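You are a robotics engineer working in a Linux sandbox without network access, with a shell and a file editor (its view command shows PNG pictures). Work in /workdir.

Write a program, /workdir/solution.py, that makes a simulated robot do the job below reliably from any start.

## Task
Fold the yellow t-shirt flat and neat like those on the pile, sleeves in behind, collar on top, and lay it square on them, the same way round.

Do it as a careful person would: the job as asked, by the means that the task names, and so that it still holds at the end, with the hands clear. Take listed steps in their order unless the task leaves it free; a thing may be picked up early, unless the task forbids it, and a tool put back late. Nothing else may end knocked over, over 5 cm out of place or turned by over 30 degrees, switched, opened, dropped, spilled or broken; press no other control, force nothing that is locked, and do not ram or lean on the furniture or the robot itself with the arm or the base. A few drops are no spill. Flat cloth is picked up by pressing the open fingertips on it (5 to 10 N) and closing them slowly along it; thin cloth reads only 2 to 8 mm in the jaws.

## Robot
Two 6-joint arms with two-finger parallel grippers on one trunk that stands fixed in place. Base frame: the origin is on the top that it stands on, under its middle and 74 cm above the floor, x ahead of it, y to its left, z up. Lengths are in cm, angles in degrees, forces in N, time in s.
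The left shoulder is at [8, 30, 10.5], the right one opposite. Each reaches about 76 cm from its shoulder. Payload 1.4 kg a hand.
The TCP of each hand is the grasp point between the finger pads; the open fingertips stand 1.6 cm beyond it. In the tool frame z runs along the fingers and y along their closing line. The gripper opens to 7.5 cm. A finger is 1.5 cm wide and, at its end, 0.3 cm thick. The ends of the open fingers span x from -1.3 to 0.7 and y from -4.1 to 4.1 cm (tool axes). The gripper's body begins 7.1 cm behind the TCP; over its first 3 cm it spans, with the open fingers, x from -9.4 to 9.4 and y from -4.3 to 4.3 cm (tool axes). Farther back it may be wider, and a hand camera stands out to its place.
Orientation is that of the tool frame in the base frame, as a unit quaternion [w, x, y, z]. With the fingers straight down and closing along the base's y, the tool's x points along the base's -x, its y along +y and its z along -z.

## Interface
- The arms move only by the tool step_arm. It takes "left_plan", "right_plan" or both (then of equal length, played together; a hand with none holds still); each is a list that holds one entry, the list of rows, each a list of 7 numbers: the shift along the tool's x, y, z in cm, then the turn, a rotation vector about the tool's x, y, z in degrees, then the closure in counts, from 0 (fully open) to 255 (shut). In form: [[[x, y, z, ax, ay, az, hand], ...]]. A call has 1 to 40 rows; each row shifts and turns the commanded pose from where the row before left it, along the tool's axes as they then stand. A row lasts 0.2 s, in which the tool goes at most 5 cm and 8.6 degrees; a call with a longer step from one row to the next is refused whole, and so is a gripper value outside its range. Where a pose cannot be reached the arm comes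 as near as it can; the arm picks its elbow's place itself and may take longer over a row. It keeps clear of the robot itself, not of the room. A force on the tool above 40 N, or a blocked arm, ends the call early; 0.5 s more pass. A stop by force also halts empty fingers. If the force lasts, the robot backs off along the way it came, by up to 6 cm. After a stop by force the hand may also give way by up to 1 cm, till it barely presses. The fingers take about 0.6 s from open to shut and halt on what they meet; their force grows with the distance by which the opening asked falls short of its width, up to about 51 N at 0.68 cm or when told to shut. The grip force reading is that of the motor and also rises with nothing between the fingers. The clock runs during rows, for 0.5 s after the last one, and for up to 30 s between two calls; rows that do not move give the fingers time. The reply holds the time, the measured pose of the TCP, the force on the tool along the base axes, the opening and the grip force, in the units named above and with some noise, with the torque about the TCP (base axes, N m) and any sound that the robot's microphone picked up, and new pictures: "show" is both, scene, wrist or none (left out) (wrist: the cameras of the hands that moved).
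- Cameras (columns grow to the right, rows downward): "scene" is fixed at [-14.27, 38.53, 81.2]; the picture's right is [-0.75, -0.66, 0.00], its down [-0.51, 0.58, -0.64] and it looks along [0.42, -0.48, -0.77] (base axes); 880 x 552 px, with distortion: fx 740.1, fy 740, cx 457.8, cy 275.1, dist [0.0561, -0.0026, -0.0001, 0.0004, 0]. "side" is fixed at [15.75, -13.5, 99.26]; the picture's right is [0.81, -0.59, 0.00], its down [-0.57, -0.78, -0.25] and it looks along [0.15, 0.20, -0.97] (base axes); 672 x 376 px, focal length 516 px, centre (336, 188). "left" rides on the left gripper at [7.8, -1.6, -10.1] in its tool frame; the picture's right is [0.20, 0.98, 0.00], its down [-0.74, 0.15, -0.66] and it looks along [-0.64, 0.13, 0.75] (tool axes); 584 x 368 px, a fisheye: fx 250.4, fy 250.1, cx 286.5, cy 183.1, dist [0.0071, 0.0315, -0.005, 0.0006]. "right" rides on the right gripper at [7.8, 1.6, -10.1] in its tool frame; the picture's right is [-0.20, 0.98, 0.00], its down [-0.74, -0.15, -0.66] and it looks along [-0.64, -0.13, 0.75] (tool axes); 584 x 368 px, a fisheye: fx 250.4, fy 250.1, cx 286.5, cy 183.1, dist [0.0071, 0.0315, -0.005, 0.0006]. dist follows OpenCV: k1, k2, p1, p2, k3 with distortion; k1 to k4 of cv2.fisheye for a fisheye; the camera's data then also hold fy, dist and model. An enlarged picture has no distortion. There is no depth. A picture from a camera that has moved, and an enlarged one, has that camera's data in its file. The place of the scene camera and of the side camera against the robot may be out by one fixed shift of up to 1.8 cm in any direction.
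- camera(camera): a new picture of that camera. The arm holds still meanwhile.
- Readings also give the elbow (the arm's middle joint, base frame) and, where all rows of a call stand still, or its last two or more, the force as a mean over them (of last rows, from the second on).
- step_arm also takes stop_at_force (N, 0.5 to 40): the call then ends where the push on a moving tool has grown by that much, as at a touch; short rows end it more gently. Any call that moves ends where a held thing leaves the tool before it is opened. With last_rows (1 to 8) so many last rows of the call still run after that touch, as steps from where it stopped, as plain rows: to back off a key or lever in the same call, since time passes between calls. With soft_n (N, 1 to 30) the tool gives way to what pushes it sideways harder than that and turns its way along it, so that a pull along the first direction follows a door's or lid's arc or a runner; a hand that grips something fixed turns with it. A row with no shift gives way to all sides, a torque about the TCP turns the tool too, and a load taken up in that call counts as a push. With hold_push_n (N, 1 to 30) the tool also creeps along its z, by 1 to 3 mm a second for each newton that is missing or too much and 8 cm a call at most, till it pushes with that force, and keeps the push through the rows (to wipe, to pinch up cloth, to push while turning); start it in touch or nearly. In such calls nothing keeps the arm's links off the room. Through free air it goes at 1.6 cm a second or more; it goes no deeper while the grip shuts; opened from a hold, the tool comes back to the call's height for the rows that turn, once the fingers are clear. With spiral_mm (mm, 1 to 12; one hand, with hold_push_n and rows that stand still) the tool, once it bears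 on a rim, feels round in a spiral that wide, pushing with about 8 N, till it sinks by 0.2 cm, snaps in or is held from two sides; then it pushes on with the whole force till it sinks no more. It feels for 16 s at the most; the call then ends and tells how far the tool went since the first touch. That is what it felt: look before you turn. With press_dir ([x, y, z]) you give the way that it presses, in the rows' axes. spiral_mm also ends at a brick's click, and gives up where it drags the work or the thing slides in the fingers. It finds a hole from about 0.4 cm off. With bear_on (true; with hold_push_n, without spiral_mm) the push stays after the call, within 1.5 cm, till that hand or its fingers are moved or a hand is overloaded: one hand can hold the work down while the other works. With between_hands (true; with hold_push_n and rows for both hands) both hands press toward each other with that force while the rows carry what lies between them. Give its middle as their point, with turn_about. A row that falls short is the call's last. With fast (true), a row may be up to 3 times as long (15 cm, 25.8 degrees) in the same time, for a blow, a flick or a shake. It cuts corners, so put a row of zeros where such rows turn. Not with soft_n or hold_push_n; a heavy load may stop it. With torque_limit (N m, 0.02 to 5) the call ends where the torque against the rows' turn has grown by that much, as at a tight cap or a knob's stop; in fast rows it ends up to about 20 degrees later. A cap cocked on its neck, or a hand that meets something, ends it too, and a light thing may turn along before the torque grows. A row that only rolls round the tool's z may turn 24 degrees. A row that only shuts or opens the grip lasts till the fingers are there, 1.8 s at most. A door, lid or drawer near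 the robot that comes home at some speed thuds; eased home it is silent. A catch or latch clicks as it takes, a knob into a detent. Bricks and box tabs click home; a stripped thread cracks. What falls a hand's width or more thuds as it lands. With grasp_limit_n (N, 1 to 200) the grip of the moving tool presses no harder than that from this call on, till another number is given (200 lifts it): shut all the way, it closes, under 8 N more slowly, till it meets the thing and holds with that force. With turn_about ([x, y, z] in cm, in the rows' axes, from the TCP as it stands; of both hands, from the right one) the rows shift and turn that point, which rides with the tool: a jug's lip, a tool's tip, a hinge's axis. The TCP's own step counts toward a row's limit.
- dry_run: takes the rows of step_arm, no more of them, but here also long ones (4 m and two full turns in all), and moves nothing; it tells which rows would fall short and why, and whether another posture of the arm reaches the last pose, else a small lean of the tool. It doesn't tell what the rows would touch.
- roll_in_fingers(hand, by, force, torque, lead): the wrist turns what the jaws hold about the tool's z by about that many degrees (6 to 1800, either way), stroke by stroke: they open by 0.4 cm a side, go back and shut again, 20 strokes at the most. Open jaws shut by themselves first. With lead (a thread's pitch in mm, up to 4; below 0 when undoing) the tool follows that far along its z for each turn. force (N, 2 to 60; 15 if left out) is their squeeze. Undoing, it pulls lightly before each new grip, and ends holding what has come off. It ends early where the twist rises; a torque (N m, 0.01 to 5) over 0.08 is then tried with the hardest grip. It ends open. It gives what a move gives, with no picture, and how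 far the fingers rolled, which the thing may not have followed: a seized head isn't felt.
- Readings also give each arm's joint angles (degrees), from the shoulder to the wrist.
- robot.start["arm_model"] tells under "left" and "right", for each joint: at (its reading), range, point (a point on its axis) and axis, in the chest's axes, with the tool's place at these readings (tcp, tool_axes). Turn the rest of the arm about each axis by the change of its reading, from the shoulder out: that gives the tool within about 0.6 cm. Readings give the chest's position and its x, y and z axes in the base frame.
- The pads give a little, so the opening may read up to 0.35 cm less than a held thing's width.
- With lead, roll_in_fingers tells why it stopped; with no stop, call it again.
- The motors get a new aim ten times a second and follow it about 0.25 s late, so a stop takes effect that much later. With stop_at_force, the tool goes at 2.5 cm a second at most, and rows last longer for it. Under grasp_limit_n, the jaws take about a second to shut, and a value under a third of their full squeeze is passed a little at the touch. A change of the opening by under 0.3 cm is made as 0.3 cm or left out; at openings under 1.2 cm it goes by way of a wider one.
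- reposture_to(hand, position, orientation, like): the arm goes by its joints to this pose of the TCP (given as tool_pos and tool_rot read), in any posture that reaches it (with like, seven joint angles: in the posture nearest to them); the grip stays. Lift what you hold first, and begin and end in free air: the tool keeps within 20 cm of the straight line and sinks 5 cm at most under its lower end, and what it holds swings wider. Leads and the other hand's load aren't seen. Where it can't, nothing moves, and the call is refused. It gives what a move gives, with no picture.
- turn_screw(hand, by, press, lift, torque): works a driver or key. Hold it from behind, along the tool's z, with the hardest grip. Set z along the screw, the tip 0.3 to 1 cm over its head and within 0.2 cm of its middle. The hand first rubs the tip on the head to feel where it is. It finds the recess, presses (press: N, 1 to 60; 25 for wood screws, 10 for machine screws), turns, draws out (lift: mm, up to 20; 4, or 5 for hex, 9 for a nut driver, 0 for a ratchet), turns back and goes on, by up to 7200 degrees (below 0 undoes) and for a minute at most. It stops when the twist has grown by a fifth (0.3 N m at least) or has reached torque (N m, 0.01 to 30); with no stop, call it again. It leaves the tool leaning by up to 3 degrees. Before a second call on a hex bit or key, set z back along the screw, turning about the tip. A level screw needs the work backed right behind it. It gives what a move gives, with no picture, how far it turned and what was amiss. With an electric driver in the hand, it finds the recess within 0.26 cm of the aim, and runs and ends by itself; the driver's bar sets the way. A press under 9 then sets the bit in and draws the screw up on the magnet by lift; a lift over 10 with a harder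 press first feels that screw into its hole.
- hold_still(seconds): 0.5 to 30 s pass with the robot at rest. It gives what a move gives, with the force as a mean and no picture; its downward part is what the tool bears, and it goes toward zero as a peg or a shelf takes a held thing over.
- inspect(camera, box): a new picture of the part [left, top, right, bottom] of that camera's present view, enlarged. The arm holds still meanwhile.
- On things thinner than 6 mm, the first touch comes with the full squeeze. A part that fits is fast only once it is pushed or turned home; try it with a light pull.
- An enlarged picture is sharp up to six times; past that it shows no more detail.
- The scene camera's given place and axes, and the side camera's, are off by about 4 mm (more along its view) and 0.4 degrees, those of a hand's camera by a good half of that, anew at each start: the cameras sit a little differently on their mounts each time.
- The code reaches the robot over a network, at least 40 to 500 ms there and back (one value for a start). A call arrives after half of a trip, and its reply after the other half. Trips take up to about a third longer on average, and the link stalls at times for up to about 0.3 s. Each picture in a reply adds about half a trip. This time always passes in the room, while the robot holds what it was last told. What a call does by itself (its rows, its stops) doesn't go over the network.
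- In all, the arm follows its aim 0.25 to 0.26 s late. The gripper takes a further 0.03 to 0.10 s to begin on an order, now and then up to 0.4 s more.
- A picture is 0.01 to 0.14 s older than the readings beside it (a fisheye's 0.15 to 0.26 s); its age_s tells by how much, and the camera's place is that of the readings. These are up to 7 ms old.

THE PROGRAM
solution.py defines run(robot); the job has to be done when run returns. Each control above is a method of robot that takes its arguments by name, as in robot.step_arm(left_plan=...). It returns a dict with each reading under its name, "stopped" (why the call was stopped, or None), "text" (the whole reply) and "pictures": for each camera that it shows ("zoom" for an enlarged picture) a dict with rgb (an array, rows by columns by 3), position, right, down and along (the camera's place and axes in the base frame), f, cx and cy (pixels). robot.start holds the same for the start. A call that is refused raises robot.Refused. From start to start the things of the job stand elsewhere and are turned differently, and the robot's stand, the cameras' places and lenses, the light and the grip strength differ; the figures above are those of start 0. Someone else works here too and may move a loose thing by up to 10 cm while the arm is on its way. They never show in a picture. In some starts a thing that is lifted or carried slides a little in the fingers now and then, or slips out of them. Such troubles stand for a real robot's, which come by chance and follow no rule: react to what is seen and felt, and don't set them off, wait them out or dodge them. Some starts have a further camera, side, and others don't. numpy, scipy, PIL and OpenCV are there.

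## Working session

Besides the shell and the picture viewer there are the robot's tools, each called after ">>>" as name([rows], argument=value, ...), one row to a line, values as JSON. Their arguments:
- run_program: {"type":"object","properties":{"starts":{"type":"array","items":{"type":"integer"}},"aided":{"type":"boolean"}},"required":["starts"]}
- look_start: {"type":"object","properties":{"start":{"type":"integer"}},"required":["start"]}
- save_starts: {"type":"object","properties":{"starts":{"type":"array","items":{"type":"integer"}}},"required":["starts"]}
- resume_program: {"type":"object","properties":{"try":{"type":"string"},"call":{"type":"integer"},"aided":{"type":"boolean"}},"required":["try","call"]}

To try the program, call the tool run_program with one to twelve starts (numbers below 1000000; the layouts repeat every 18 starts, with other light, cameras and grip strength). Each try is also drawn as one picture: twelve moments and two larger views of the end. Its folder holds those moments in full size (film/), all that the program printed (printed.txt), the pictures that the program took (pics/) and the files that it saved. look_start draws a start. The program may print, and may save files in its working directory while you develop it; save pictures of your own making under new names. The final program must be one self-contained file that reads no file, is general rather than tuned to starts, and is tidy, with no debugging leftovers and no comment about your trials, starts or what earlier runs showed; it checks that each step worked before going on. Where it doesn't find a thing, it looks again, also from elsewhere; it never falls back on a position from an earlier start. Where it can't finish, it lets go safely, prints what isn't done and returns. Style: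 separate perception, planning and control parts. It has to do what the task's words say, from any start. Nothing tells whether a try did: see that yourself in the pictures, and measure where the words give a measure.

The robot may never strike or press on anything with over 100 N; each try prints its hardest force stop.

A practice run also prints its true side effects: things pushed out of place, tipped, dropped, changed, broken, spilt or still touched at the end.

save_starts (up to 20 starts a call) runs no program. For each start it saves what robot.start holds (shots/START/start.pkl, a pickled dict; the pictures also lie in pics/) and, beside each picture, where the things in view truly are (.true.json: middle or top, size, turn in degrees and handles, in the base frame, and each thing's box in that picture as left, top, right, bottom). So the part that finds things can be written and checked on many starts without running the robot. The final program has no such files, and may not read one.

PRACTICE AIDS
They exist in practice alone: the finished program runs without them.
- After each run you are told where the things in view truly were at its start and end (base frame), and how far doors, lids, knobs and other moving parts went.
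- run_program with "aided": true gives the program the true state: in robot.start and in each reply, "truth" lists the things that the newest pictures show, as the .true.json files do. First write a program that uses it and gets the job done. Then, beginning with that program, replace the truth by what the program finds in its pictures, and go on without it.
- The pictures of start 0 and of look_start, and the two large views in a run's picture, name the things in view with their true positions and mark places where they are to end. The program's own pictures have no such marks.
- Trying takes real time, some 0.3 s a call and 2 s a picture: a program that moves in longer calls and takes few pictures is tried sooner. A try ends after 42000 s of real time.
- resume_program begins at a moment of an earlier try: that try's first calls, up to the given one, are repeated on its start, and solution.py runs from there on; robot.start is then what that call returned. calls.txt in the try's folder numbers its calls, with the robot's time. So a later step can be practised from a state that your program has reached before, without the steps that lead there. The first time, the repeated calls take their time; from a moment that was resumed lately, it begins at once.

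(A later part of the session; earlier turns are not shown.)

```bash
cd /workdir && wc -l src/*.py && cat src/a_model.py
```

```text
   245 src/a_model.py
   411 src/b_percept.py
   658 src/c_plan.py
   576 src/d_control.py
    76 src/dev.py
  1966 total
"""Spread out the yellow t-shirt, fold it like those on the pile and lay it on them.

Lengths are in cm and angles in degrees, in the robot's base frame. The file has four parts:
models (robot, cameras, shirt), perception, planning and control.
"""
import itertools
from copy import copy
from dataclasses import dataclass, replace
from functools import partial

import cv2
import numpy as np
from scipy import ndimage, optimize
from scipy.spatial import cKDTree
from scipy.spatial.transform import Rotation

# ======================================================================================
# Models
# ======================================================================================

HANDS = ("left", "right")
SIDE = {"left": 1, "right": -1}
UP = np.array([0.0, 0.0, 1.0])
FINGERS_DOWN = np.diag([-1.0, 1.0, -1.0])
TIP_IN_TOOL = np.array([-0.3, 0.0, 1.6])
FULL_GAP = 7.5
SHUT_FINGERS = np.array([[x, side * y, z] for side in (1, -1) for x, y, z in
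                         ((1.0, 0.6, 1.9), (-1.6, 0.6, 1.9), (1.8, 3.3, -4.5), (-5.0, 3.3, -4.5), (-6.0, 4.8, -7.5), (2.0, 4.8, -10.5))])

# Upright parts of the stand (x, y, height, radius), and the plates under the arms.
POSTS = np.array([[0, 0, 3, 5.8], [0, 0, 70, 2.5], [6, 30, 10, 6.0], [6, -30, 10, 6.0]])
POLE_LEAN = 0.16
PLATE_X, PLATE_Y = (2.4, 9.6), (20.0, 40.0)

# Balls (x, y, z, radius) that enclose the left hand's fingers, body and camera, in the tool frame.
FINGER_BALLS = 4
HAND_BALLS = np.array([[-0.3, 2.5, -0.5, 1.8], [-0.3, -2.5, -0.5, 1.8], [-2.5, 3, -5.2, 2.8], [-2.5, -3, -5.2, 2.8],
                       [-4.4, 2.8, -8.4, 3.6], [-4.4, -2.8, -8.4, 3.6], [-4.4, 0, -13, 3.4],
                       [2.5, -0.9, -11.6, 1.6], [8.8, -1.7, -11.4, 2.2]])


def length(v):
    return np.linalg.norm(v, axis=-1)


def unit(v):
    return np.asarray(v, float) / np.maximum(length(v), 1e-9)[..., None]


def angle_of(v):
    return np.degrees(np.arctan2(v[..., 1], v[..., 0]))


def heading(angle):
    return np.stack([np.cos(np.radians(angle)), np.sin(np.radians(angle))], -1)


def wrapped(angle, period=360.0):
    return (angle + period / 2) % period - period / 2


def turned(points, angle):
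    """Plane points turned about the origin."""
    points = np.asarray(points, float)
    return points[..., :1] * heading(angle) + points[..., 1:2] * heading(angle + 90)


def at_height(points, z):
    points = np.asarray(points, float)[..., :2]
    return np.concatenate([points, np.full_like(points[..., :1], z)], -1)


def grid_of(*axes):
    """All combinations of these values, one to a row."""
    return np.stack(np.meshgrid(*axes), -1).reshape(-1, len(axes))


def matrix_of(quaternion):
    return Rotation.from_quat(np.roll(quaternion, -1)).as_matrix()


def resampled(line, step):
    """Points at even steps along a polyline."""
    line = np.asarray(line, float)
    run = np.r_[0, np.cumsum(length(np.diff(line, axis=0)))]
    count = max(int(round(run[-1] / step)), 2)
    stops = (np.arange(count) + 0.5) * run[-1] / count
    return np.stack([np.interp(stops, run, column) for column in line.T], -1)


class Chain:
    """Closed-form kinematics and rough shape of one arm. Poses are given at the fingertips."""

    def __init__(self, hand, model, chest):
        live = [i for i, axis in enumerate(model["axis"]) if np.any(axis)]
        point, axis = np.array(model["point"])[live] + chest, unit(np.array(model["axis"])[live])
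        tool = Rotation.from_matrix(np.array(model["tool_axes"]).T).as_matrix()
        tip = np.array(model["tcp"]) + chest + tool @ TIP_IN_TOOL
        wrist = point[5] + axis[5] * ((point[4] - point[5]) @ axis[5])
        self.range = np.array(model["range"])[live]
        self.foot = point[0, :2]
        self.shoulder = length((point[1] - point[0])[:2]), point[1, 2]
        self.links = length(np.diff([*point[1:4], wrist], axis=0))
        self.wrist_in_tool = tool.T @ (wrist - tip)
        self.hand_balls = HAND_BALLS[:, :3] * [1, SIDE[hand], 1] - TIP_IN_TOOL
        self.radii = np.r_[HAND_BALLS[:, 3], 3.8, 4.0, 4.4, 3.8, 3.8, 4.4, 5.5, 3.8, 3.8, 3.8, 4.2]
        self.sign = np.sign([axis[0, 2], 1, 1, 1, np.cross(axis[4], tool[:, 2]) @ axis[3], -axis[5] @ tool[:, 2]])
        self.zero = np.array(model["at"])[live] - self._solve(tip, tool)[0]

    def _solve(self, tip, rot):
        """Joint angles and the places of the joints from wrist to shoulder; NaN where out of reach."""
        wrist = tip + rot @ self.wrist_in_tool
        flat = wrist[..., :2] - self.foot
        out = at_height(unit(flat), 0.0)
        along = rot[..., 2]
        pitch = np.arctan2((along * out).sum(-1), along[..., 2]) % (2 * np.pi)
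        swing = np.arcsin(np.clip(along[..., 1] * out[..., 0] - along[..., 0] * out[..., 1], -1, 1))

        def ray(tilt):
            return out * np.sin(tilt)[..., None] + UP * np.cos(tilt)[..., None]

        hinge = ray(pitch + np.pi / 2)
        roll = np.arctan2((rot[..., 1] * hinge).sum(-1), (rot[..., 0] * hinge).sum(-1))
        a, b, c = self.links
        r = length(flat) - self.shoulder[0] - c * np.sin(pitch)
        z = wrist[..., 2] - self.shoulder[1] - c * np.cos(pitch)
        with np.errstate(invalid="ignore"):
            elbow = np.arccos((r * r + z * z - a * a - b * b) / (2 * a * b))
        upper = np.arctan2(r, z) - np.arctan2(b * np.sin(elbow), a + b * np.cos(elbow))
        angles = np.stack([np.arctan2(flat[..., 1], flat[..., 0]), upper, elbow, pitch - upper - elbow, swing, roll], -1)
        shoulder = at_height(self.foot, self.shoulder[1]) + self.shoulder[0] * out
        places = wrist, wrist - 5.5 * hinge, wrist - c * ray(pitch), shoulder + a * ray(upper), shoulder
        return np.degrees(angles) * self.sign, places, ray(upper + elbow - np.pi / 2)

    def slack(self, tip, rot):
        """Degrees left to the nearest joint limit; negative where a pose is out of reach."""
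        angles = self._solve(tip, rot)[0]
        room = np.minimum(angles + self.zero - self.range[:, 0], self.range[:, 1] - angles - self.zero).min(-1)
        return np.nan_to_num(np.minimum(room, (angles[..., 2] - 14) / 3), nan=-99.0)

    def balls(self, tip, rot):
        """Centres of the balls that enclose hand and arm."""
        _, (wrist, motor, end, elbow, shoulder), crest = self._solve(tip, rot)
        links = (end, elbow + 5 * crest), (elbow, shoulder)
        arm = [wrist, motor] + [a + share * (b - a) for a, b in links for share in (0, 0.25, 0.5, 0.75)] + [shoulder]
        hand = tip[..., None, :] + self.hand_balls @ np.swapaxes(rot, -1, -2)
        return np.concatenate([hand, np.stack(arm, -2)], -2)

    def clearance(self, balls):
        """Least gap of hand and forearm to the stand, and of the hand to its own upper arm."""
        hand, free = len(HAND_BALLS), len(self.radii) - 4
        offset = balls[..., :free, None, :] - POSTS[:, :3]
        offset[..., 2] = np.maximum(offset[..., 2], 0)
        stand = length(offset) - POSTS[:, 3] - self.radii[:free, None]
        own = length(balls[..., :hand, None, :] - balls[..., None, free:, :]) - self.radii[:hand, None] - self.radii[free:]
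        return np.minimum(stand.min((-2, -1)), own.min((-2, -1)))

    def bearing(self, point):
        return angle_of(np.asarray(point, float)[..., :2] - self.foot)


class View:
    """One picture with its camera."""

    def __init__(self, picture, shift=0.0):
        self.rgb = picture["rgb"]
        self.pos = np.array(picture["position"], float) + shift
        self.axes = np.array([picture["right"], picture["down"], picture["along"]], float)
        self.focal = np.array([picture["f"], picture.get("fy", picture["f"])], float)
        self.centre = np.array([picture["cx"], picture["cy"]], float)
        self.dist = np.array(picture.get("dist", np.zeros(5)), float)
        self.fisheye = picture.get("model") == "fisheye"
        self.clear = np.ones(self.rgb.shape[:2], np.float32)

    def block(self, corners):
        """Marks as hidden what lies behind the solid with these corners."""
        pixels = self.project(corners, np.pi / 2)
        cv2.fillConvexPoly(self.clear, cv2.convexHull(np.rint(pixels).astype(np.int32)), 0)

    def moved(self, pivot, rot, place):
        """The same picture, with its camera turned about a point and carried along with it to a new place."""
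        view = copy(self)
        view.pos, view.axes = place + rot @ (self.pos - pivot), self.axes @ rot.T
        return view

    def corrected(self, change):
        """The same picture, with a rotation vector and a shift added to its camera's pose."""
        return self.moved(self.pos, Rotation.from_rotvec(change[:3], degrees=True).as_matrix(), self.pos + change[3:])

    def project(self, points, widest=1.0):
        """Pixels of points in space; far outside the picture for points out of view."""
        d = (np.asarray(points, float) - self.pos) @ self.axes.T
        k = self.dist
        if self.fisheye:
            r = np.maximum(length(d[..., :2]), 1e-9)
            a = np.arctan2(r, d[..., 2])
            a2 = a * a
            xy = d[..., :2] * (a * (1 + a2 * (k[0] + a2 * (k[1] + a2 * (k[2] + a2 * k[3])))) / r)[..., None]
            ahead = a < widest
        else:
            x, y = np.moveaxis(d[..., :2] / np.maximum(d[..., 2:], 1), -1, 0)
            r2 = np.minimum(x * x + y * y, 4)
            s = 1 + r2 * (k[0] + r2 * (k[1] + r2 * k[4]))
            xy = np.stack([x * s + 2 * k[2] * x * y + k[3] * (r2 + 2 * x * x),
                           y * s + k[2] * (r2 + 2 * y * y) + 2 * k[3] * x * y], -1)
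            ahead = d[..., 2] > 1
        return np.where(ahead[..., None], xy * self.focal + self.centre, -1e4)

    def on_plane(self, pixels, z):
        """Where the rays through these pixels meet the level plane at height z."""
        pixels = np.asarray(pixels, float)
        camera = np.array([[self.focal[0], 0, self.centre[0]], [0, self.focal[1], self.centre[1]], [0, 0, 1]])
        undistort = cv2.fisheye.undistortPoints if self.fisheye else cv2.undistortPoints
        rays = at_height(undistort(pixels.reshape(-1, 1, 2), camera, self.dist).reshape(pixels.shape), 1.0) @ self.axes
        return (self.pos + rays * (z - self.pos[2]) / np.minimum(rays[..., 2:], -1e-3))[..., :2]


class Pattern:
    """The rim of a shirt: x runs from the collar down its length, y across from the middle."""

    def __init__(self, half, dip):
        """Takes the edges of one half, from the lower end up to the neck, and the depth of the neckline."""
        mirrored = [np.array(edge[::-1]) * [1, -1] for edge in half[::-1]]
        end = [mirrored[-1][-1], half[0][0]]
        neck = [NECK, (0.8 * dip, 2.8), (dip, 0.0), (0.8 * dip, -2.8), mirrored[0][0]]
        edges = [resampled(edge, 1.0) for edge in [end, *half, neck, *mirrored]]
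        self.middle = np.array([half[0][0][0] / 2, 0.0])
        self.points = np.concatenate(edges)
        self.normals = np.concatenate([turned(unit(np.gradient(edge, axis=0)), -90) for edge in edges])
        self.edge = np.concatenate([np.full(len(edge), i) for i, edge in enumerate(edges)])
        self.corners = np.flatnonzero(self.edge != np.roll(self.edge, 1))
        self.tree = cKDTree(self.points)

    def outside(self, points):
        """How far points lie outside the rim; negative inside it."""
        nearest = self.tree.query(points)[1]
        return ((points - self.points[nearest]) * self.normals[nearest]).sum(-1)


SHIRT_LENGTH, FOLDED_LENGTH, FOLDED_WIDTH = 43.2, 22.9, 18.9
PILE_HEIGHT, PILE_RIM_HEIGHT, PACKET_RIM_HEIGHT = 4.2, 2.8, 1.6
NECK, SLEEVE_TIP, CUFF_END, ARMPIT, HEM = (0.0, 5.1), (11.0, 25.1), (19.1, 19.7), (17.6, 16.2), (SHIRT_LENGTH, 16.2)
PRINT = np.array([17.0, 0.0])
OPEN = Pattern([[HEM, ARMPIT], [ARMPIT, CUFF_END], [CUFF_END, SLEEVE_TIP], [SLEEVE_TIP, (4.4, 13.5), (1.7, 6.9), NECK]], 1.2)
FOLDED = Pattern([[(FOLDED_LENGTH, FOLDED_WIDTH / 2), (1.8, FOLDED_WIDTH / 2)], [(1.8, FOLDED_WIDTH / 2), NECK]], 0.0)
```

```bash
cd /workdir && cat src/d_control.py | head -520
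```

```text
# ======================================================================================
# Control
# ======================================================================================

ROW_SECONDS = 0.2


class Interrupted(Exception):
    """A motion ended early or a grip failed; the step has to be planned anew."""


class FellShort(Interrupted):
    """An arm could not follow its rows all the way."""


class Unfinished(Exception):
    """The job cannot be finished."""


class Arms:
    """Turns legs into rows for step_arm and keeps track of what was commanded."""

    def __init__(self, robot):
        self.robot, self.reading = robot, robot.start
        chest = np.array(robot.start["chest position"])
        self.chains = {hand: Chain(hand, robot.start["arm_model"][hand], chest) for hand in HANDS}
        self.sent, self.aim, self.reach = {}, {}, np.inf
        for hand in HANDS:
            self.adopt(hand)

    def rot(self, hand):
        return matrix_of(self.reading[hand + "_tool_rot"])

    def tip(self, hand):
        return self.reading[hand + "_tool_pos"] + self.rot(hand) @ TIP_IN_TOOL

    def width(self, hand):
        return self.reading[hand + "_width"]

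    def holds(self, hand):
        return self.aim[hand].gap == 0 and 0.08 < self.width(hand) < 3.5

    def balls(self):
        return np.concatenate([np.c_[chain.balls(self.tip(hand), self.rot(hand)), chain.radii]
                               for hand, chain in self.chains.items()])

    def adopt(self, hand):
        """Takes the measured pose as the commanded one, as the robot does after a stop."""
        self.sent[hand] = np.array(self.reading[hand + "_tool_pos"]), self.rot(hand)
        self.aim[hand] = aim_at(self.chains[hand], self.tip(hand), self.rot(hand), self.width(hand) if self.width(hand) > 2.5 else 0.0)

    def _between(self, hand, leg, shares):
        return between(self.chains[hand], self.aim[hand].vector(), leg.aims.get(hand, self.aim[hand]).vector(), shares, leg.swing)

    def _row(self, hand, aim, rot):
        pos, before = self.sent[hand]
        spin = Rotation.from_matrix(before.T @ rot).as_rotvec(degrees=True)
        spin *= min(1.0, 25.0 / max(length(spin), 1e-9))
        rot = before @ Rotation.from_rotvec(spin, degrees=True).as_matrix()
        self.sent[hand] = aim[:3] - rot @ TIP_IN_TOOL, rot
        shift = before.T @ (self.sent[hand][0] - pos)
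        return [round(float(v), 4) for v in (*shift, *spin)] + [int(np.clip(round(255 * (1 - aim[6] / FULL_GAP)), 0, 255))]

    def _rows(self, leg, hands):
        probe = np.linspace(0, 1, 17)
        rows_needed = np.full(len(probe) - 1, leg.seconds / ROW_SECONDS / (len(probe) - 1))
        for hand in hands:
            aims = self._between(hand, leg, probe)
            rots = Rotation.from_matrix(orient(self.chains[hand], aims)[0])
            spin = np.degrees((rots[:-1].inv() * rots[1:]).magnitude()) / 20
            travel = length(np.diff(aims[:, :3], axis=0)) / (leg.speed * ROW_SECONDS)
            rows_needed = np.maximum(rows_needed, np.maximum(spin, travel))
        total = np.r_[0, np.cumsum(rows_needed)]
        shares = np.interp(np.linspace(0, total[-1], int(np.ceil(total[-1] - 1e-6)) + 1)[1:], total, probe)
        rows = {}
        for hand in hands:
            chain, aims = self.chains[hand], self._between(hand, leg, shares)
            rots = orient(chain, aims)[0]
            foremost = np.nan_to_num(chain.balls(aims[:, :3], rots)[..., 0] + chain.radii).max(1)
            if foremost.max() > self.reach + 0.5: log("NOTE held back", foremost.max() - self.reach - 0.5)  # dev
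            aims[:, 0] -= np.maximum(foremost - self.reach - 0.5, 0)
            rows[hand] = [self._row(hand, aim, rot) for aim, rot in zip(aims, rots)]
            self.aim[hand] = leg.aims.get(hand, self.aim[hand])
        return rows

    def move(self, *legs):
        hands = [hand for hand in HANDS if any(hand in leg.aims for leg in legs)]
        parts = [self._rows(leg, hands) for leg in legs]
        rows = {hand: [row for part in parts for row in part[hand]] for hand in hands}
        for first in range(0, len(rows[hands[0]]), 40):
            plans = {hand + "_plan": [rows[hand][first:first + 40]] for hand in hands}
            steps = np.array(list(plans.values()))
            fast = bool(length(steps[..., :3]).max() > 4.95 or length(steps[..., 3:6]).max() > 8.5)
            t0, s0 = time.time(), self.reading["time"]  # dev
            try:
                self.reading = self.robot.step_arm(fast=fast, **plans)
            except self.robot.Refused as refusal:
                self.reading = {**self.reading, "stopped": f"refused: {refusal}"}
            log(f"t={self.reading['time']} rows {steps.shape[2]} sim {self.reading['time']-s0:.1f} real {time.time()-t0:.0f}", self.reading["stopped"] or "", *[l for l in self.reading["text"].split("\n") if not l.startswith(("left_", "right_", "chest", "time")) and "joints allow" not in l])  # dev
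            for h in hands: log("   ", h, "aim", self.aim[h].vector(), "err", self.tip(h) - self.aim[h].pos, "w", self.width(h), "F", self.reading[h + "_wrist_force"])  # dev
            log_truth(self.reading)  # dev
            stop = self.reading["stopped"]
            if stop or "out of reach" in self.reading["text"]:
                for hand in hands:
                    self.adopt(hand)
                raise Interrupted(stop) if stop and "near the robot's body" not in stop else FellShort("a pose was out of reach")


class Eyes:
    """Takes pictures. Plan views come from the fixed cameras, the steepest first."""

    def __init__(self, robot, arms):
        self.robot, self.arms = robot, arms
        views = {name: View(picture) for name, picture in robot.start["pictures"].items() if name not in HANDS}
        self.shifts = {name: camera_shift(views[name]) for name in sorted(views, key=lambda name: views[name].axes[2, 2])}
        self.on_hands = {hand: self.view(hand).moved(arms.tip(hand), arms.rot(hand).T, 0.0) for hand in HANDS}

    def view(self, camera):
        reply = self.robot.camera(camera=camera)
        log_truth(reply); log_picture(camera, reply)  # dev
        view = View(reply["pictures"][camera], self.shifts.get(camera, 0.0))
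        if camera in HANDS:
            view.block(self.arms.tip(camera) + (SHUT_FINGERS - TIP_IN_TOOL) @ self.arms.rot(camera).T)
        return view

    def plan(self, z):
        return PlanView([self.view(camera) for camera in self.shifts], self.arms.balls(), z)


class Moves:
    """The motions that the job is made of."""

    def __init__(self, arms, eyes, postures):
        self.arms, self.eyes, self.postures = arms, eyes, postures
        self.released = []

    def _releasing(self, hands, drift=(0.0, 0.0)):
        """Legs that open the hands and raise them, drifting off the cloth and, if they are close together, apart."""
        line = (self.arms.aim["left"].pos - self.arms.aim["right"].pos)[:2]
        apart = 0.6 * unit(line) * (length(line) < 22)

        def shifted(times, up):
            return {hand: aim.to(aim.pos + times * at_height(drift + SIDE[hand] * apart, 0.6) + up * UP, gap=max(aim.gap, 3.5))
                    for hand, aim in self.arms.aim.items() if hand in hands}

        return [Leg(shifted(1, 0), seconds=0.4), Leg(shifted(2, 1)), Leg(self.postures.near(shifted(2, 6)), 30)]

    def travel(self, aims, before=(), after=()):
        """Takes the empty hands through free air to the aims, with other legs before and after; tries again where they fall short."""
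        for _ in range(3):
            starts = dict(self.arms.aim)
            for leg in before:
                starts.update(leg.aims)
            try:
                return self.arms.move(*before, *self.postures.route(starts, aims), *after)
            except FellShort:
                before = self._releasing(aims)
        raise Interrupted("a hand does not get where it should")

    def rest(self, hands=HANDS, before=(), place=(31.0, 42.0, 14.0)):
        """Takes the hands aside, out of the cameras' way."""
        aims = {hand: Aim(np.array(place) * [1, SIDE[hand], 1], SIDE[hand] * -10.0, gap=4.5) for hand in hands}
        if before or any(length(self.arms.aim[hand].vector() - aims[hand].vector()) > 0 for hand in hands):
            self.travel(aims, before)
        for hand in hands:
            if length(self.arms.tip(hand) - aims[hand].pos) > 2.2:
                log("TROUBLE resync", hand)  # dev
                self.arms.adopt(hand)
                self.travel({hand: aims[hand]})

    def look_from(self, aims):
        (hand,) = aims
        self.travel(aims, after=[Leg(aims, seconds=0.4)])
        return self.eyes.view(hand)

    def _check_grip(self, hands):
        if not all(self.arms.holds(hand) for hand in hands):
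            raise Interrupted("a hand holds no cloth")

    def _track(self, frame, outline, part, shift):
        """The shirt's frame as it lies now, judged by a part of its rim that should have moved by about this shift."""
        plan = self.eyes.plan(outline.z)
        if on_grid(grown(plan.seen, -1.5), outline.rim[part] + shift).sum() * RIM_STEP < 25:
            log("NOTE blind")  # dev
            return Frame(frame.origin + shift, frame.angle)
        now = find_shirt(plan, self.postures.site.table)
        found = now and follow(frame, outline, part, now, shift)
        keep(plan, now, text="track " + (f"{found.origin - frame.origin} {found.angle - frame.angle:.1f} for {shift}" if found else "lost"))  # dev
        if not found:
            raise Interrupted("the shirt has been moved")
        return found

    def _approach(self, aims, clear):
        """Brings the open hands just above the aims."""
        high = {hand: aim.raised(clear) for hand, aim in aims.items()}
        self.travel(self.postures.splayed(high)[1] if len(high) == 2 else high,
                    after=[Leg({hand: aim.raised(2.5) for hand, aim in aims.items()}, 25)])

    def _pinch(self, aims, clear=7.0):
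        """Presses the open fingertips on the cloth, closes them along it and lifts it a little."""
        self._approach(aims, clear)
        down = {hand: self.postures.pressing(hand, aim) for hand, aim in aims.items()}
        shut = {hand: aim.to(gap=0.0) for hand, aim in down.items()}
        try:
            self.arms.move(Leg(down, seconds=0.4), Leg(down), Leg(shut), Leg(shut),
                           Leg({hand: aim.raised(3.0, gap=0.0) for hand, aim in aims.items()}, seconds=0.4))
        except Interrupted as stop:
            for hand in aims:
                if hand in str(stop) and "force" in str(stop):
                    self.postures.ease[hand] = min(self.postures.ease[hand] + 0.4, 0.8)
            raise
        self._check_grip(aims)

    def _let_go(self, hands, drift=(0.0, 0.0)):
        self.released = [self.arms.aim[hand].pos[:2] for hand in hands]
        self.rest(hands, self._releasing(hands, drift))

    def drag_out(self, aims):
        """Lets the shirt hang from one hand and lays it down at full length."""
        self._pinch(aims, 12.0)
        (hand,) = aims
        side, chain, site = SIDE[hand], self.arms.chains[hand], self.postures.site

        def at(y, z):
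            place = np.array([site.centre[0] - 3, y, z])
            return {hand: Aim(place, chain.bearing(place))}

        start, end = np.clip([-side * 19, side * 23], site.lane[0] + 2, site.lane[1] - 2)
        self.arms.move(Leg(at(0.5 * aims[hand].pos[1], 35)), Leg(at(start, 57)), Leg(at(start, 50)), Leg(at(start, 57)),
                       Leg(at(end - side * 8, 18), 35), Leg(at(end, 3), 35))
        self._check_grip(aims)
        self._let_go(aims)

    def _stretch(self, aims, taut):
        """Takes the shirt in both hands, lifts it and, unless it lay taut between them, moves them apart until it pulls.

        Returns a function that gives the aims of the hands, so far apart, at any x and z."""
        self._pinch(aims)
        line = aims["left"].pos - aims["right"].pos
        yaws = {hand: aim.yaw + wrapped(90 - angle_of(line)) for hand, aim in aims.items()}
        lifted = {hand: aim.to(aim.pos + 12 * UP - SIDE[hand] * unit(line), gap=0.0) for hand, aim in aims.items()}
        span, spare = length(line) - 2, -3.0 if taut else 3.0
        legs = [Leg(self.postures.near(lifted)), Leg(self.postures.abreast(span, spare, yaws, 33, 41))]
        while True:
            span += 5
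            self.arms.move(*legs, Leg(self.postures.abreast(span, spare, yaws, 33, 41)))
            self._check_grip(HANDS)
            reached, legs = self.arms.tip("left")[1] - self.arms.tip("right")[1], []
            if span - reached > 3 or span > 54:
                return partial(self.postures.abreast, reached - 0.3 * (span - reached), spare, yaws)
            if taut:
                return partial(self.postures.abreast, span, spare, yaws)

    def spread(self, aims, taut=False):
        """Shakes the shirt out between both hands and draws it over the table's edge toward the robot."""
        hands_at, site = self._stretch(aims, taut), self.postures.site
        out = min(site.front + 7.5, site.reach - 2.5)
        path = 2 * [(33, 33, 45), (33, 42, 45)] + [(out, 38, 35), (out, 31, 25), (out - 22, 15, 30), (19, 4, 25), (15, 1.5, 15)]
        self.arms.move(*(Leg(hands_at(x, z), speed) for x, z, speed in path))
        self._check_grip(HANDS)
        self._let_go(HANDS, (-0.8, 0.0))

    def flip(self, flip, outline, frame):
        """Takes an edge of the shirt in both hands and lays it over."""
        self._pinch(flip.aims)
        *arc, opened, beyond = flip.course(self.postures, self._track(frame, outline, flip.still, flip.drag()))[1]
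        self.arms.move(*(Leg(stop, 13) for stop in arc))
        self._check_grip(HANDS)
        self.rest(before=[Leg(opened, 10, 0.4), Leg(beyond, 10), Leg(self.postures.near({hand: aim.raised(7.0) for hand, aim in beyond.items()}), 30)])

    def shove(self, starts, ends):
        """Slides the shirt along by pressing the open fingertips of one or both hands on it."""
        self._approach({hand: aim.raised(3.5) for hand, aim in starts.items()}, 7.0)
        turn = max(abs(end.yaw - starts[hand].yaw) for hand, end in ends.items())
        self.arms.move(Leg(starts, seconds=1.0))
        goals = {hand: self.arms.tip(hand) + end.pos - starts[hand].pos for hand, end in ends.items()}
        self.arms.move(Leg(ends, 12, max(turn / 50, 0.6)))
        ends = {hand: end.to(end.pos + at_height(np.clip(goals[hand] - self.arms.tip(hand), -3, 3), 0.0)) for hand, end in ends.items()}
        self.arms.move(Leg(ends, 6, 0.4), *(Leg({hand: end.to(goals[hand] + up * UP) for hand, end in ends.items()}, 20) for up in (1.0, 7.0)))

    def _feel_for_table(self, hand, aim):
        """Lowers the hand by little steps, and returns how far above this aim it meets the table."""
        for up in np.arange(1.4, -2.0, -0.6):
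            self.arms.move(Leg({hand: aim.raised(up)}, 2.5))
            if self.arms.tip(hand)[2] - self.arms.aim[hand].pos[2] > 1.3:
                break
        return self.arms.tip(hand)[2] - aim.pos[2]

    def turn_over(self, turnover, packet, trim):
        """Takes the packet by all the layers of its outer side and turns it over onto the pile."""
        hand, (outside, inside, shut) = turnover.hand, turnover.scoop(packet)
        self.travel({hand: outside.raised(8.0)}, after=[Leg({hand: outside.raised(3.0)}, 12)])
        log("NOTE packet", [*packet.origin, packet.angle, packet.length, packet.width, turnover.way]); peek(self, hand, "before")  # dev
        up = self._feel_for_table(hand, outside) + 0.2
        log("NOTE z0", up)  # dev
        self.arms.move(Leg({hand: outside.raised(up)}, 4), Leg({hand: inside.raised(up)}, 6), Leg({hand: inside.raised(up)}),
                       Leg({hand: shut}, seconds=0.8), Leg({hand: shut}))
        self._check_grip([hand])
        peek(self, hand, "shut")  # dev
        stand, lay = ([Leg({hand: aim}, 11, 0.6 if aim.gap else 0.2) for aim in aims] for aims in turnover.arc(packet, trim, max(up - 0.2, 0))[1:])
        self.arms.move(*stand)
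        self._check_grip([hand])
        peek(self, hand, "stands")  # dev
        self.arms.move(*lay[:-3]); peek(self, hand, "down"); lay = lay[-3:]  # dev
        self.arms.move(*lay)
        self.released = []

    def put_down(self):
        """After a mishap: lays whatever hangs in the hands in the middle of the table, and clears them."""
        released = self.released
        for _ in range(3):
            try:
                held = [hand for hand in HANDS if self.arms.holds(hand) and self.arms.tip(hand)[2] > 7]
                idle = [hand for hand in HANDS if hand not in held]
                if idle:
                    self._let_go(idle)
                    self.released = released
                if held:
                    centre = self.postures.site.centre
                    aims = {hand: Aim(at_height(centre + [-2, SIDE[hand] * 14], 4.0), SIDE[hand] * -20.0) for hand in held}
                    high = {hand: aim.to(at_height(aim.pos, max(self.arms.tip(hand)[2], 25.0))) for hand, aim in aims.items()}
                    self.arms.move(*self.postures.route(self.arms.aim, high), Leg(aims, 30))
                    self._let_go(held)
                return
            except Interrupted:
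                continue


class Job:
    """The steps of the job. Each looks first, acts only if the shirt lies as it should, and returns the next step."""

    MOST_STEPS = 70

    def __init__(self, robot):
        self.arms = Arms(robot)
        self.eyes = Eyes(robot, self.arms)
        self.edges = find_table(self.eyes.plan(0.0))
        self.postures = Postures(self.arms.chains, Site(self.edges))
        self.moves = Moves(self.arms, self.eyes, self.postures)
        self.rng = np.random.default_rng(0)
        self.pile = self.lookout = self.correction = self.direction = self.packet = self.turnover = None
        self.trim = np.zeros(2)
        self.steps_left, self.repeats, self.misses, self.stalls, self.restarts = self.MOST_STEPS, 0, 0, 0, 0

    def work(self):
        step = self.survey
        step = first_step(self) or step  # dev
        while step:
            if self.steps_left == 0:
                raise Unfinished("the shirt did not come to lie neatly on the pile")
            self.steps_left -= 1
            log("STEP", step.__name__, self.arms.reading["time"]); check_cap(self, step)  # dev
            try:
                following, self.misses = step(), 0
            except Interrupted:
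                log("TROUBLE", sys.exc_info()[1])  # dev
                self.moves.put_down()
                following, self.misses = step, self.misses + 1
            step, self.repeats = following, self.repeats + 1 if following == step else 0

    def _note_pile(self, frame):
        self.pile = Slab(frame.origin, frame.angle)
        self.postures.site = Site(self.edges, self.pile)
        self.arms.reach = self.postures.site.reach

    def _sight_pile(self, guess):
        """Looks for the pile with the hands' cameras, first at a rough placing of it, till one has it in full view."""
        sweep = [Frame(self.arms.chains[hand].foot + 17 * heading(SIDE[hand] * bearing), SIDE[hand] * bearing)
                 for bearing in (55, 15, 100, -30) for hand in HANDS]
        tries = 0
        while guess or sweep:
            guess = guess or sweep.pop(0)
            self.lookout = self.postures.lookout(self.eyes.on_hands, Slab(guess.origin, guess.angle))
            view = self.moves.look_from(self.lookout)
            plan = PlanView([view], [], PILE_RIM_HEIGHT)
            found = find_pile(plan)
            if found: keep_pile(plan, found)  # dev
            if found and found.fit.mean() > 0.4 and on_grid(plan.seen, found.place(FOLDED.points)).mean() > 0.95 - 0.1 * tries:
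                return view, found
            guess, tries = (found, tries + 1) if tries < 3 else (None, 0)
        raise Unfinished("the pile was not found")

    def _locate_pile(self, guess):
        """Notes where the pile lies for the fingers, and how the view of it from the lookout has to be corrected."""
        view, found = self._sight_pile(guess)
        self._note_pile(found)
        for _ in range(2):
            guess = self.pile
            plan = PlanView([self.moves.look_from(self.postures.close_look(guess, PILE_RIM_HEIGHT))], [], PILE_RIM_HEIGHT)
            self._note_pile(relocate(guess, pile_outline(plan)) or guess)
            keep_pile(plan, self.pile)  # dev
            if length(self.pile.middle() - guess.middle()) < 2:
                break
        self.correction = camera_error(view, self.pile)
        log("NOTE correction", self.correction)  # dev
        self.moves.rest()

    def _find_shirt(self, z):
        """The shirt's outline. Where the fixed cameras show too little of it, the hands' cameras look too."""
        site, plan = self.postures.site, self.eyes.plan(z)
        outline = find_shirt(plan, site.table)
        places = [self.pile.middle(), site.centre, site.centre + [-5, 35], site.centre - [5, 35]]
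        while places and (outline is None or outline.sure.mean() < 0.6):
            if outline:
                places.sort(key=lambda place: length(outline.rim[~outline.sure] - place).mean())
            plan.add(self.moves.look_from(self.postures.lookout(self.eyes.on_hands, self.pile.moved(places.pop(0), 90.0))), [])
            self.moves.rest()
            outline = find_shirt(plan, site.table)
        if outline is None or outline.sure.sum() < 20:
            raise Unfinished("the yellow shirt was not found on the table")
        self.plan = plan  # dev
        return outline

    def _sight_packet(self, guess):
        """The packet, located in the same way as the pile, if it lies near this guess; else None."""
        for _ in range(2):
            plan = PlanView([self.moves.look_from(self.postures.close_look(guess, PACKET_RIM_HEIGHT))], [], PACKET_RIM_HEIGHT)
            found = relocate(guess, find_shirt(plan, guess.outside(GRID) < 10))
            keep(plan, find_shirt(plan, guess.outside(GRID) < 10), slab=found, text="close", also=guess, box=around(np.clip(guess.middle(), (-1, -66), (46, 66)))); local_truth()  # dev
            if found is None or length(found.middle() - guess.middle()) < 3:
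                break
            guess = found
        return found

    def _passes(self, flaw):
        """Whether to go on with work of this flaw. The demand eases with each new beginning, and ends when no other is possible."""
        log("NOTE flaw", round(float(flaw), 2))  # dev
        return flaw <= (1 + 0.15 * self.restarts if self.steps_left > 14 else 3)

    def _begin_anew(self):
        self.restarts, self.moves.released = self.restarts + 1, []
        self.moves.rest()
        return self.open_up

    def _shove(self, stages, staying=None):
        """Slides the shirt on the table by the hands' aims before and after, if there are any. Tells whether that was done."""
        if not stages or self.repeats > 5:
            return False
        self.moves.shove(*({hand: self.postures.pressing(hand, aim) for hand, aim in aims.items()} for aims in stages))
        self.direction += np.mean([end.yaw - stages[0][hand].yaw for hand, end in stages[1].items()])
        if staying not in stages[0]:
            self.moves.rest(list(stages[0]))
        return True

    def survey(self):
        """Finds the table's edges and the pile."""
        self.moves.rest()
        self.edges = find_table(self.eyes.plan(0.0))
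        self._locate_pile(find_pile(self.eyes.plan(PILE_RIM_HEIGHT))
                          or find_pile(PlanView([self.eyes.view(hand) for hand in HANDS], [], PILE_RIM_HEIGHT)))
        log("site", self.postures.site.front, self.postures.site.lane, self.pile)  # dev
        return self.open_up

    def open_up(self):
        """One move toward a shirt that lies open. The last one lays it face down, with its near side folded onto its back."""
        outline = self._find_shirt(0.4)
        site, match = self.postures.site, recognise(outline)
        note = f" {match and round(match.score)} A{area_of(outline.mask):.0f} P{area_of(outline.printed):.0f} t{self.arms.reading['time']:.0f}"  # dev
        line = open_fold_line(outline, match, site) if match and self.misses < 3 else None
        aims = line is not None and self.postures.share(line_grasps(line))
        if aims:
            keep(self.plan, outline, match, line_grasps(line), "fold" + note)  # dev
            across = (aims["left"].pos - aims["right"].pos)[:2]
            flap_ahead = (line[0] - match.place(OPEN.middle)) @ turned(across, -90) > 0
            self.moves.spread(aims, taut=True)
            self.direction, self.stalls = 90.0 * np.sign(across @ heading(match.angle)), 0
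            return self.fold_far_side if flap_ahead and print_area(outline, match) > 2.5 else self.open_up
        depth, choices = min(3.0 + self.misses, 5.0), []
        self.stalls = self.stalls + 1 if match and self.stalls < 6 else 0
        if self.stalls:
            choices = (shoulder_grasps if self.stalls in (4, 6) else side_grasps)(outline, match, site, depth)
        tag = "corner" if not choices else "shoulder" if self.stalls in (4, 6) else "side"  # dev
        choices += corner_grasps(outline, site, self.moves.released, depth, self.rng)
        possible = list(itertools.islice(filter(None, map(self.postures.share, choices)), max(self.misses, 1)))
        aims = possible[-1] if possible else plan_fetch(self.postures, outline, self.pile)
        if not aims:
            raise Unfinished("the yellow shirt lies out of reach")
        keep(self.plan, outline, match, [Grasp(a.pos[:2], a.yaw + 90, a.gap) for a in aims.values()], tag + note)  # dev
        (self.moves.spread if len(aims) == 2 else self.moves.drag_out)(aims)
        return self.open_up

    def fold_far_side(self):
        """Folds the far side and sleeve onto the shirt's back, which leaves a strip."""
        outline = self._find_shirt(0.4)
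        match = recognise(outline)
        keep(self.plan, outline, match, text="first")  # dev
        if not match or abs(wrapped(match.angle - self.direction)) > 30 or print_area(outline, match) > 2.5:
            return self.open_up
        if not self._passes(near_side_flaw(outline, match)):
            return self.open_up
        goal = place_for_side_flip(match, self.postures.site)
        log("NOTE tip", match.place(np.array(SLEEVE_TIP) * [1, far_side(match)]), match.angle, goal)  # dev
        if goal:
            return self.fold_far_side if self._shove(plan_slide(self.postures, match, goal, 6.0)) else self.open_up
        flip = self.misses < 3 and self._passes(far_side_flaw(match)) and plan_side_flip(self.postures, outline, match)
        if not flip:
            return self.open_up
        self.moves.flip(flip, outline, match)
        return self.fold_hem

    def fold_hem(self):
        """Folds the strip's hem onto its shoulders, which leaves a packet."""
        outline = self._find_shirt(1.0)
        strip = fit_slab(outline, self.direction)
        keep(self.plan, outline, slab=strip, text="strip")  # dev
        if self.misses > 3 or not self._passes(strip.flaw(SHIRT_LENGTH)):
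            return self._begin_anew()
        flip = plan_hem_flip(self.postures, outline, strip)
        if flip:
            self.moves.flip(flip, outline, strip)
            return self.check_packet
        goal = place_for_hem_flip(self.postures, outline, strip)
        return self.fold_hem if self._shove(goal and plan_slide(self.postures, strip, goal, 4.0)) else self._begin_anew()

    def check_packet(self):
        """Checks the packet's shape, and looks at the pile again, since it may have been moved."""
        self.moves.rest()
        outline = self._find_shirt(PACKET_RIM_HEIGHT)
        self.packet = fit_slab(outline, self.direction)
```

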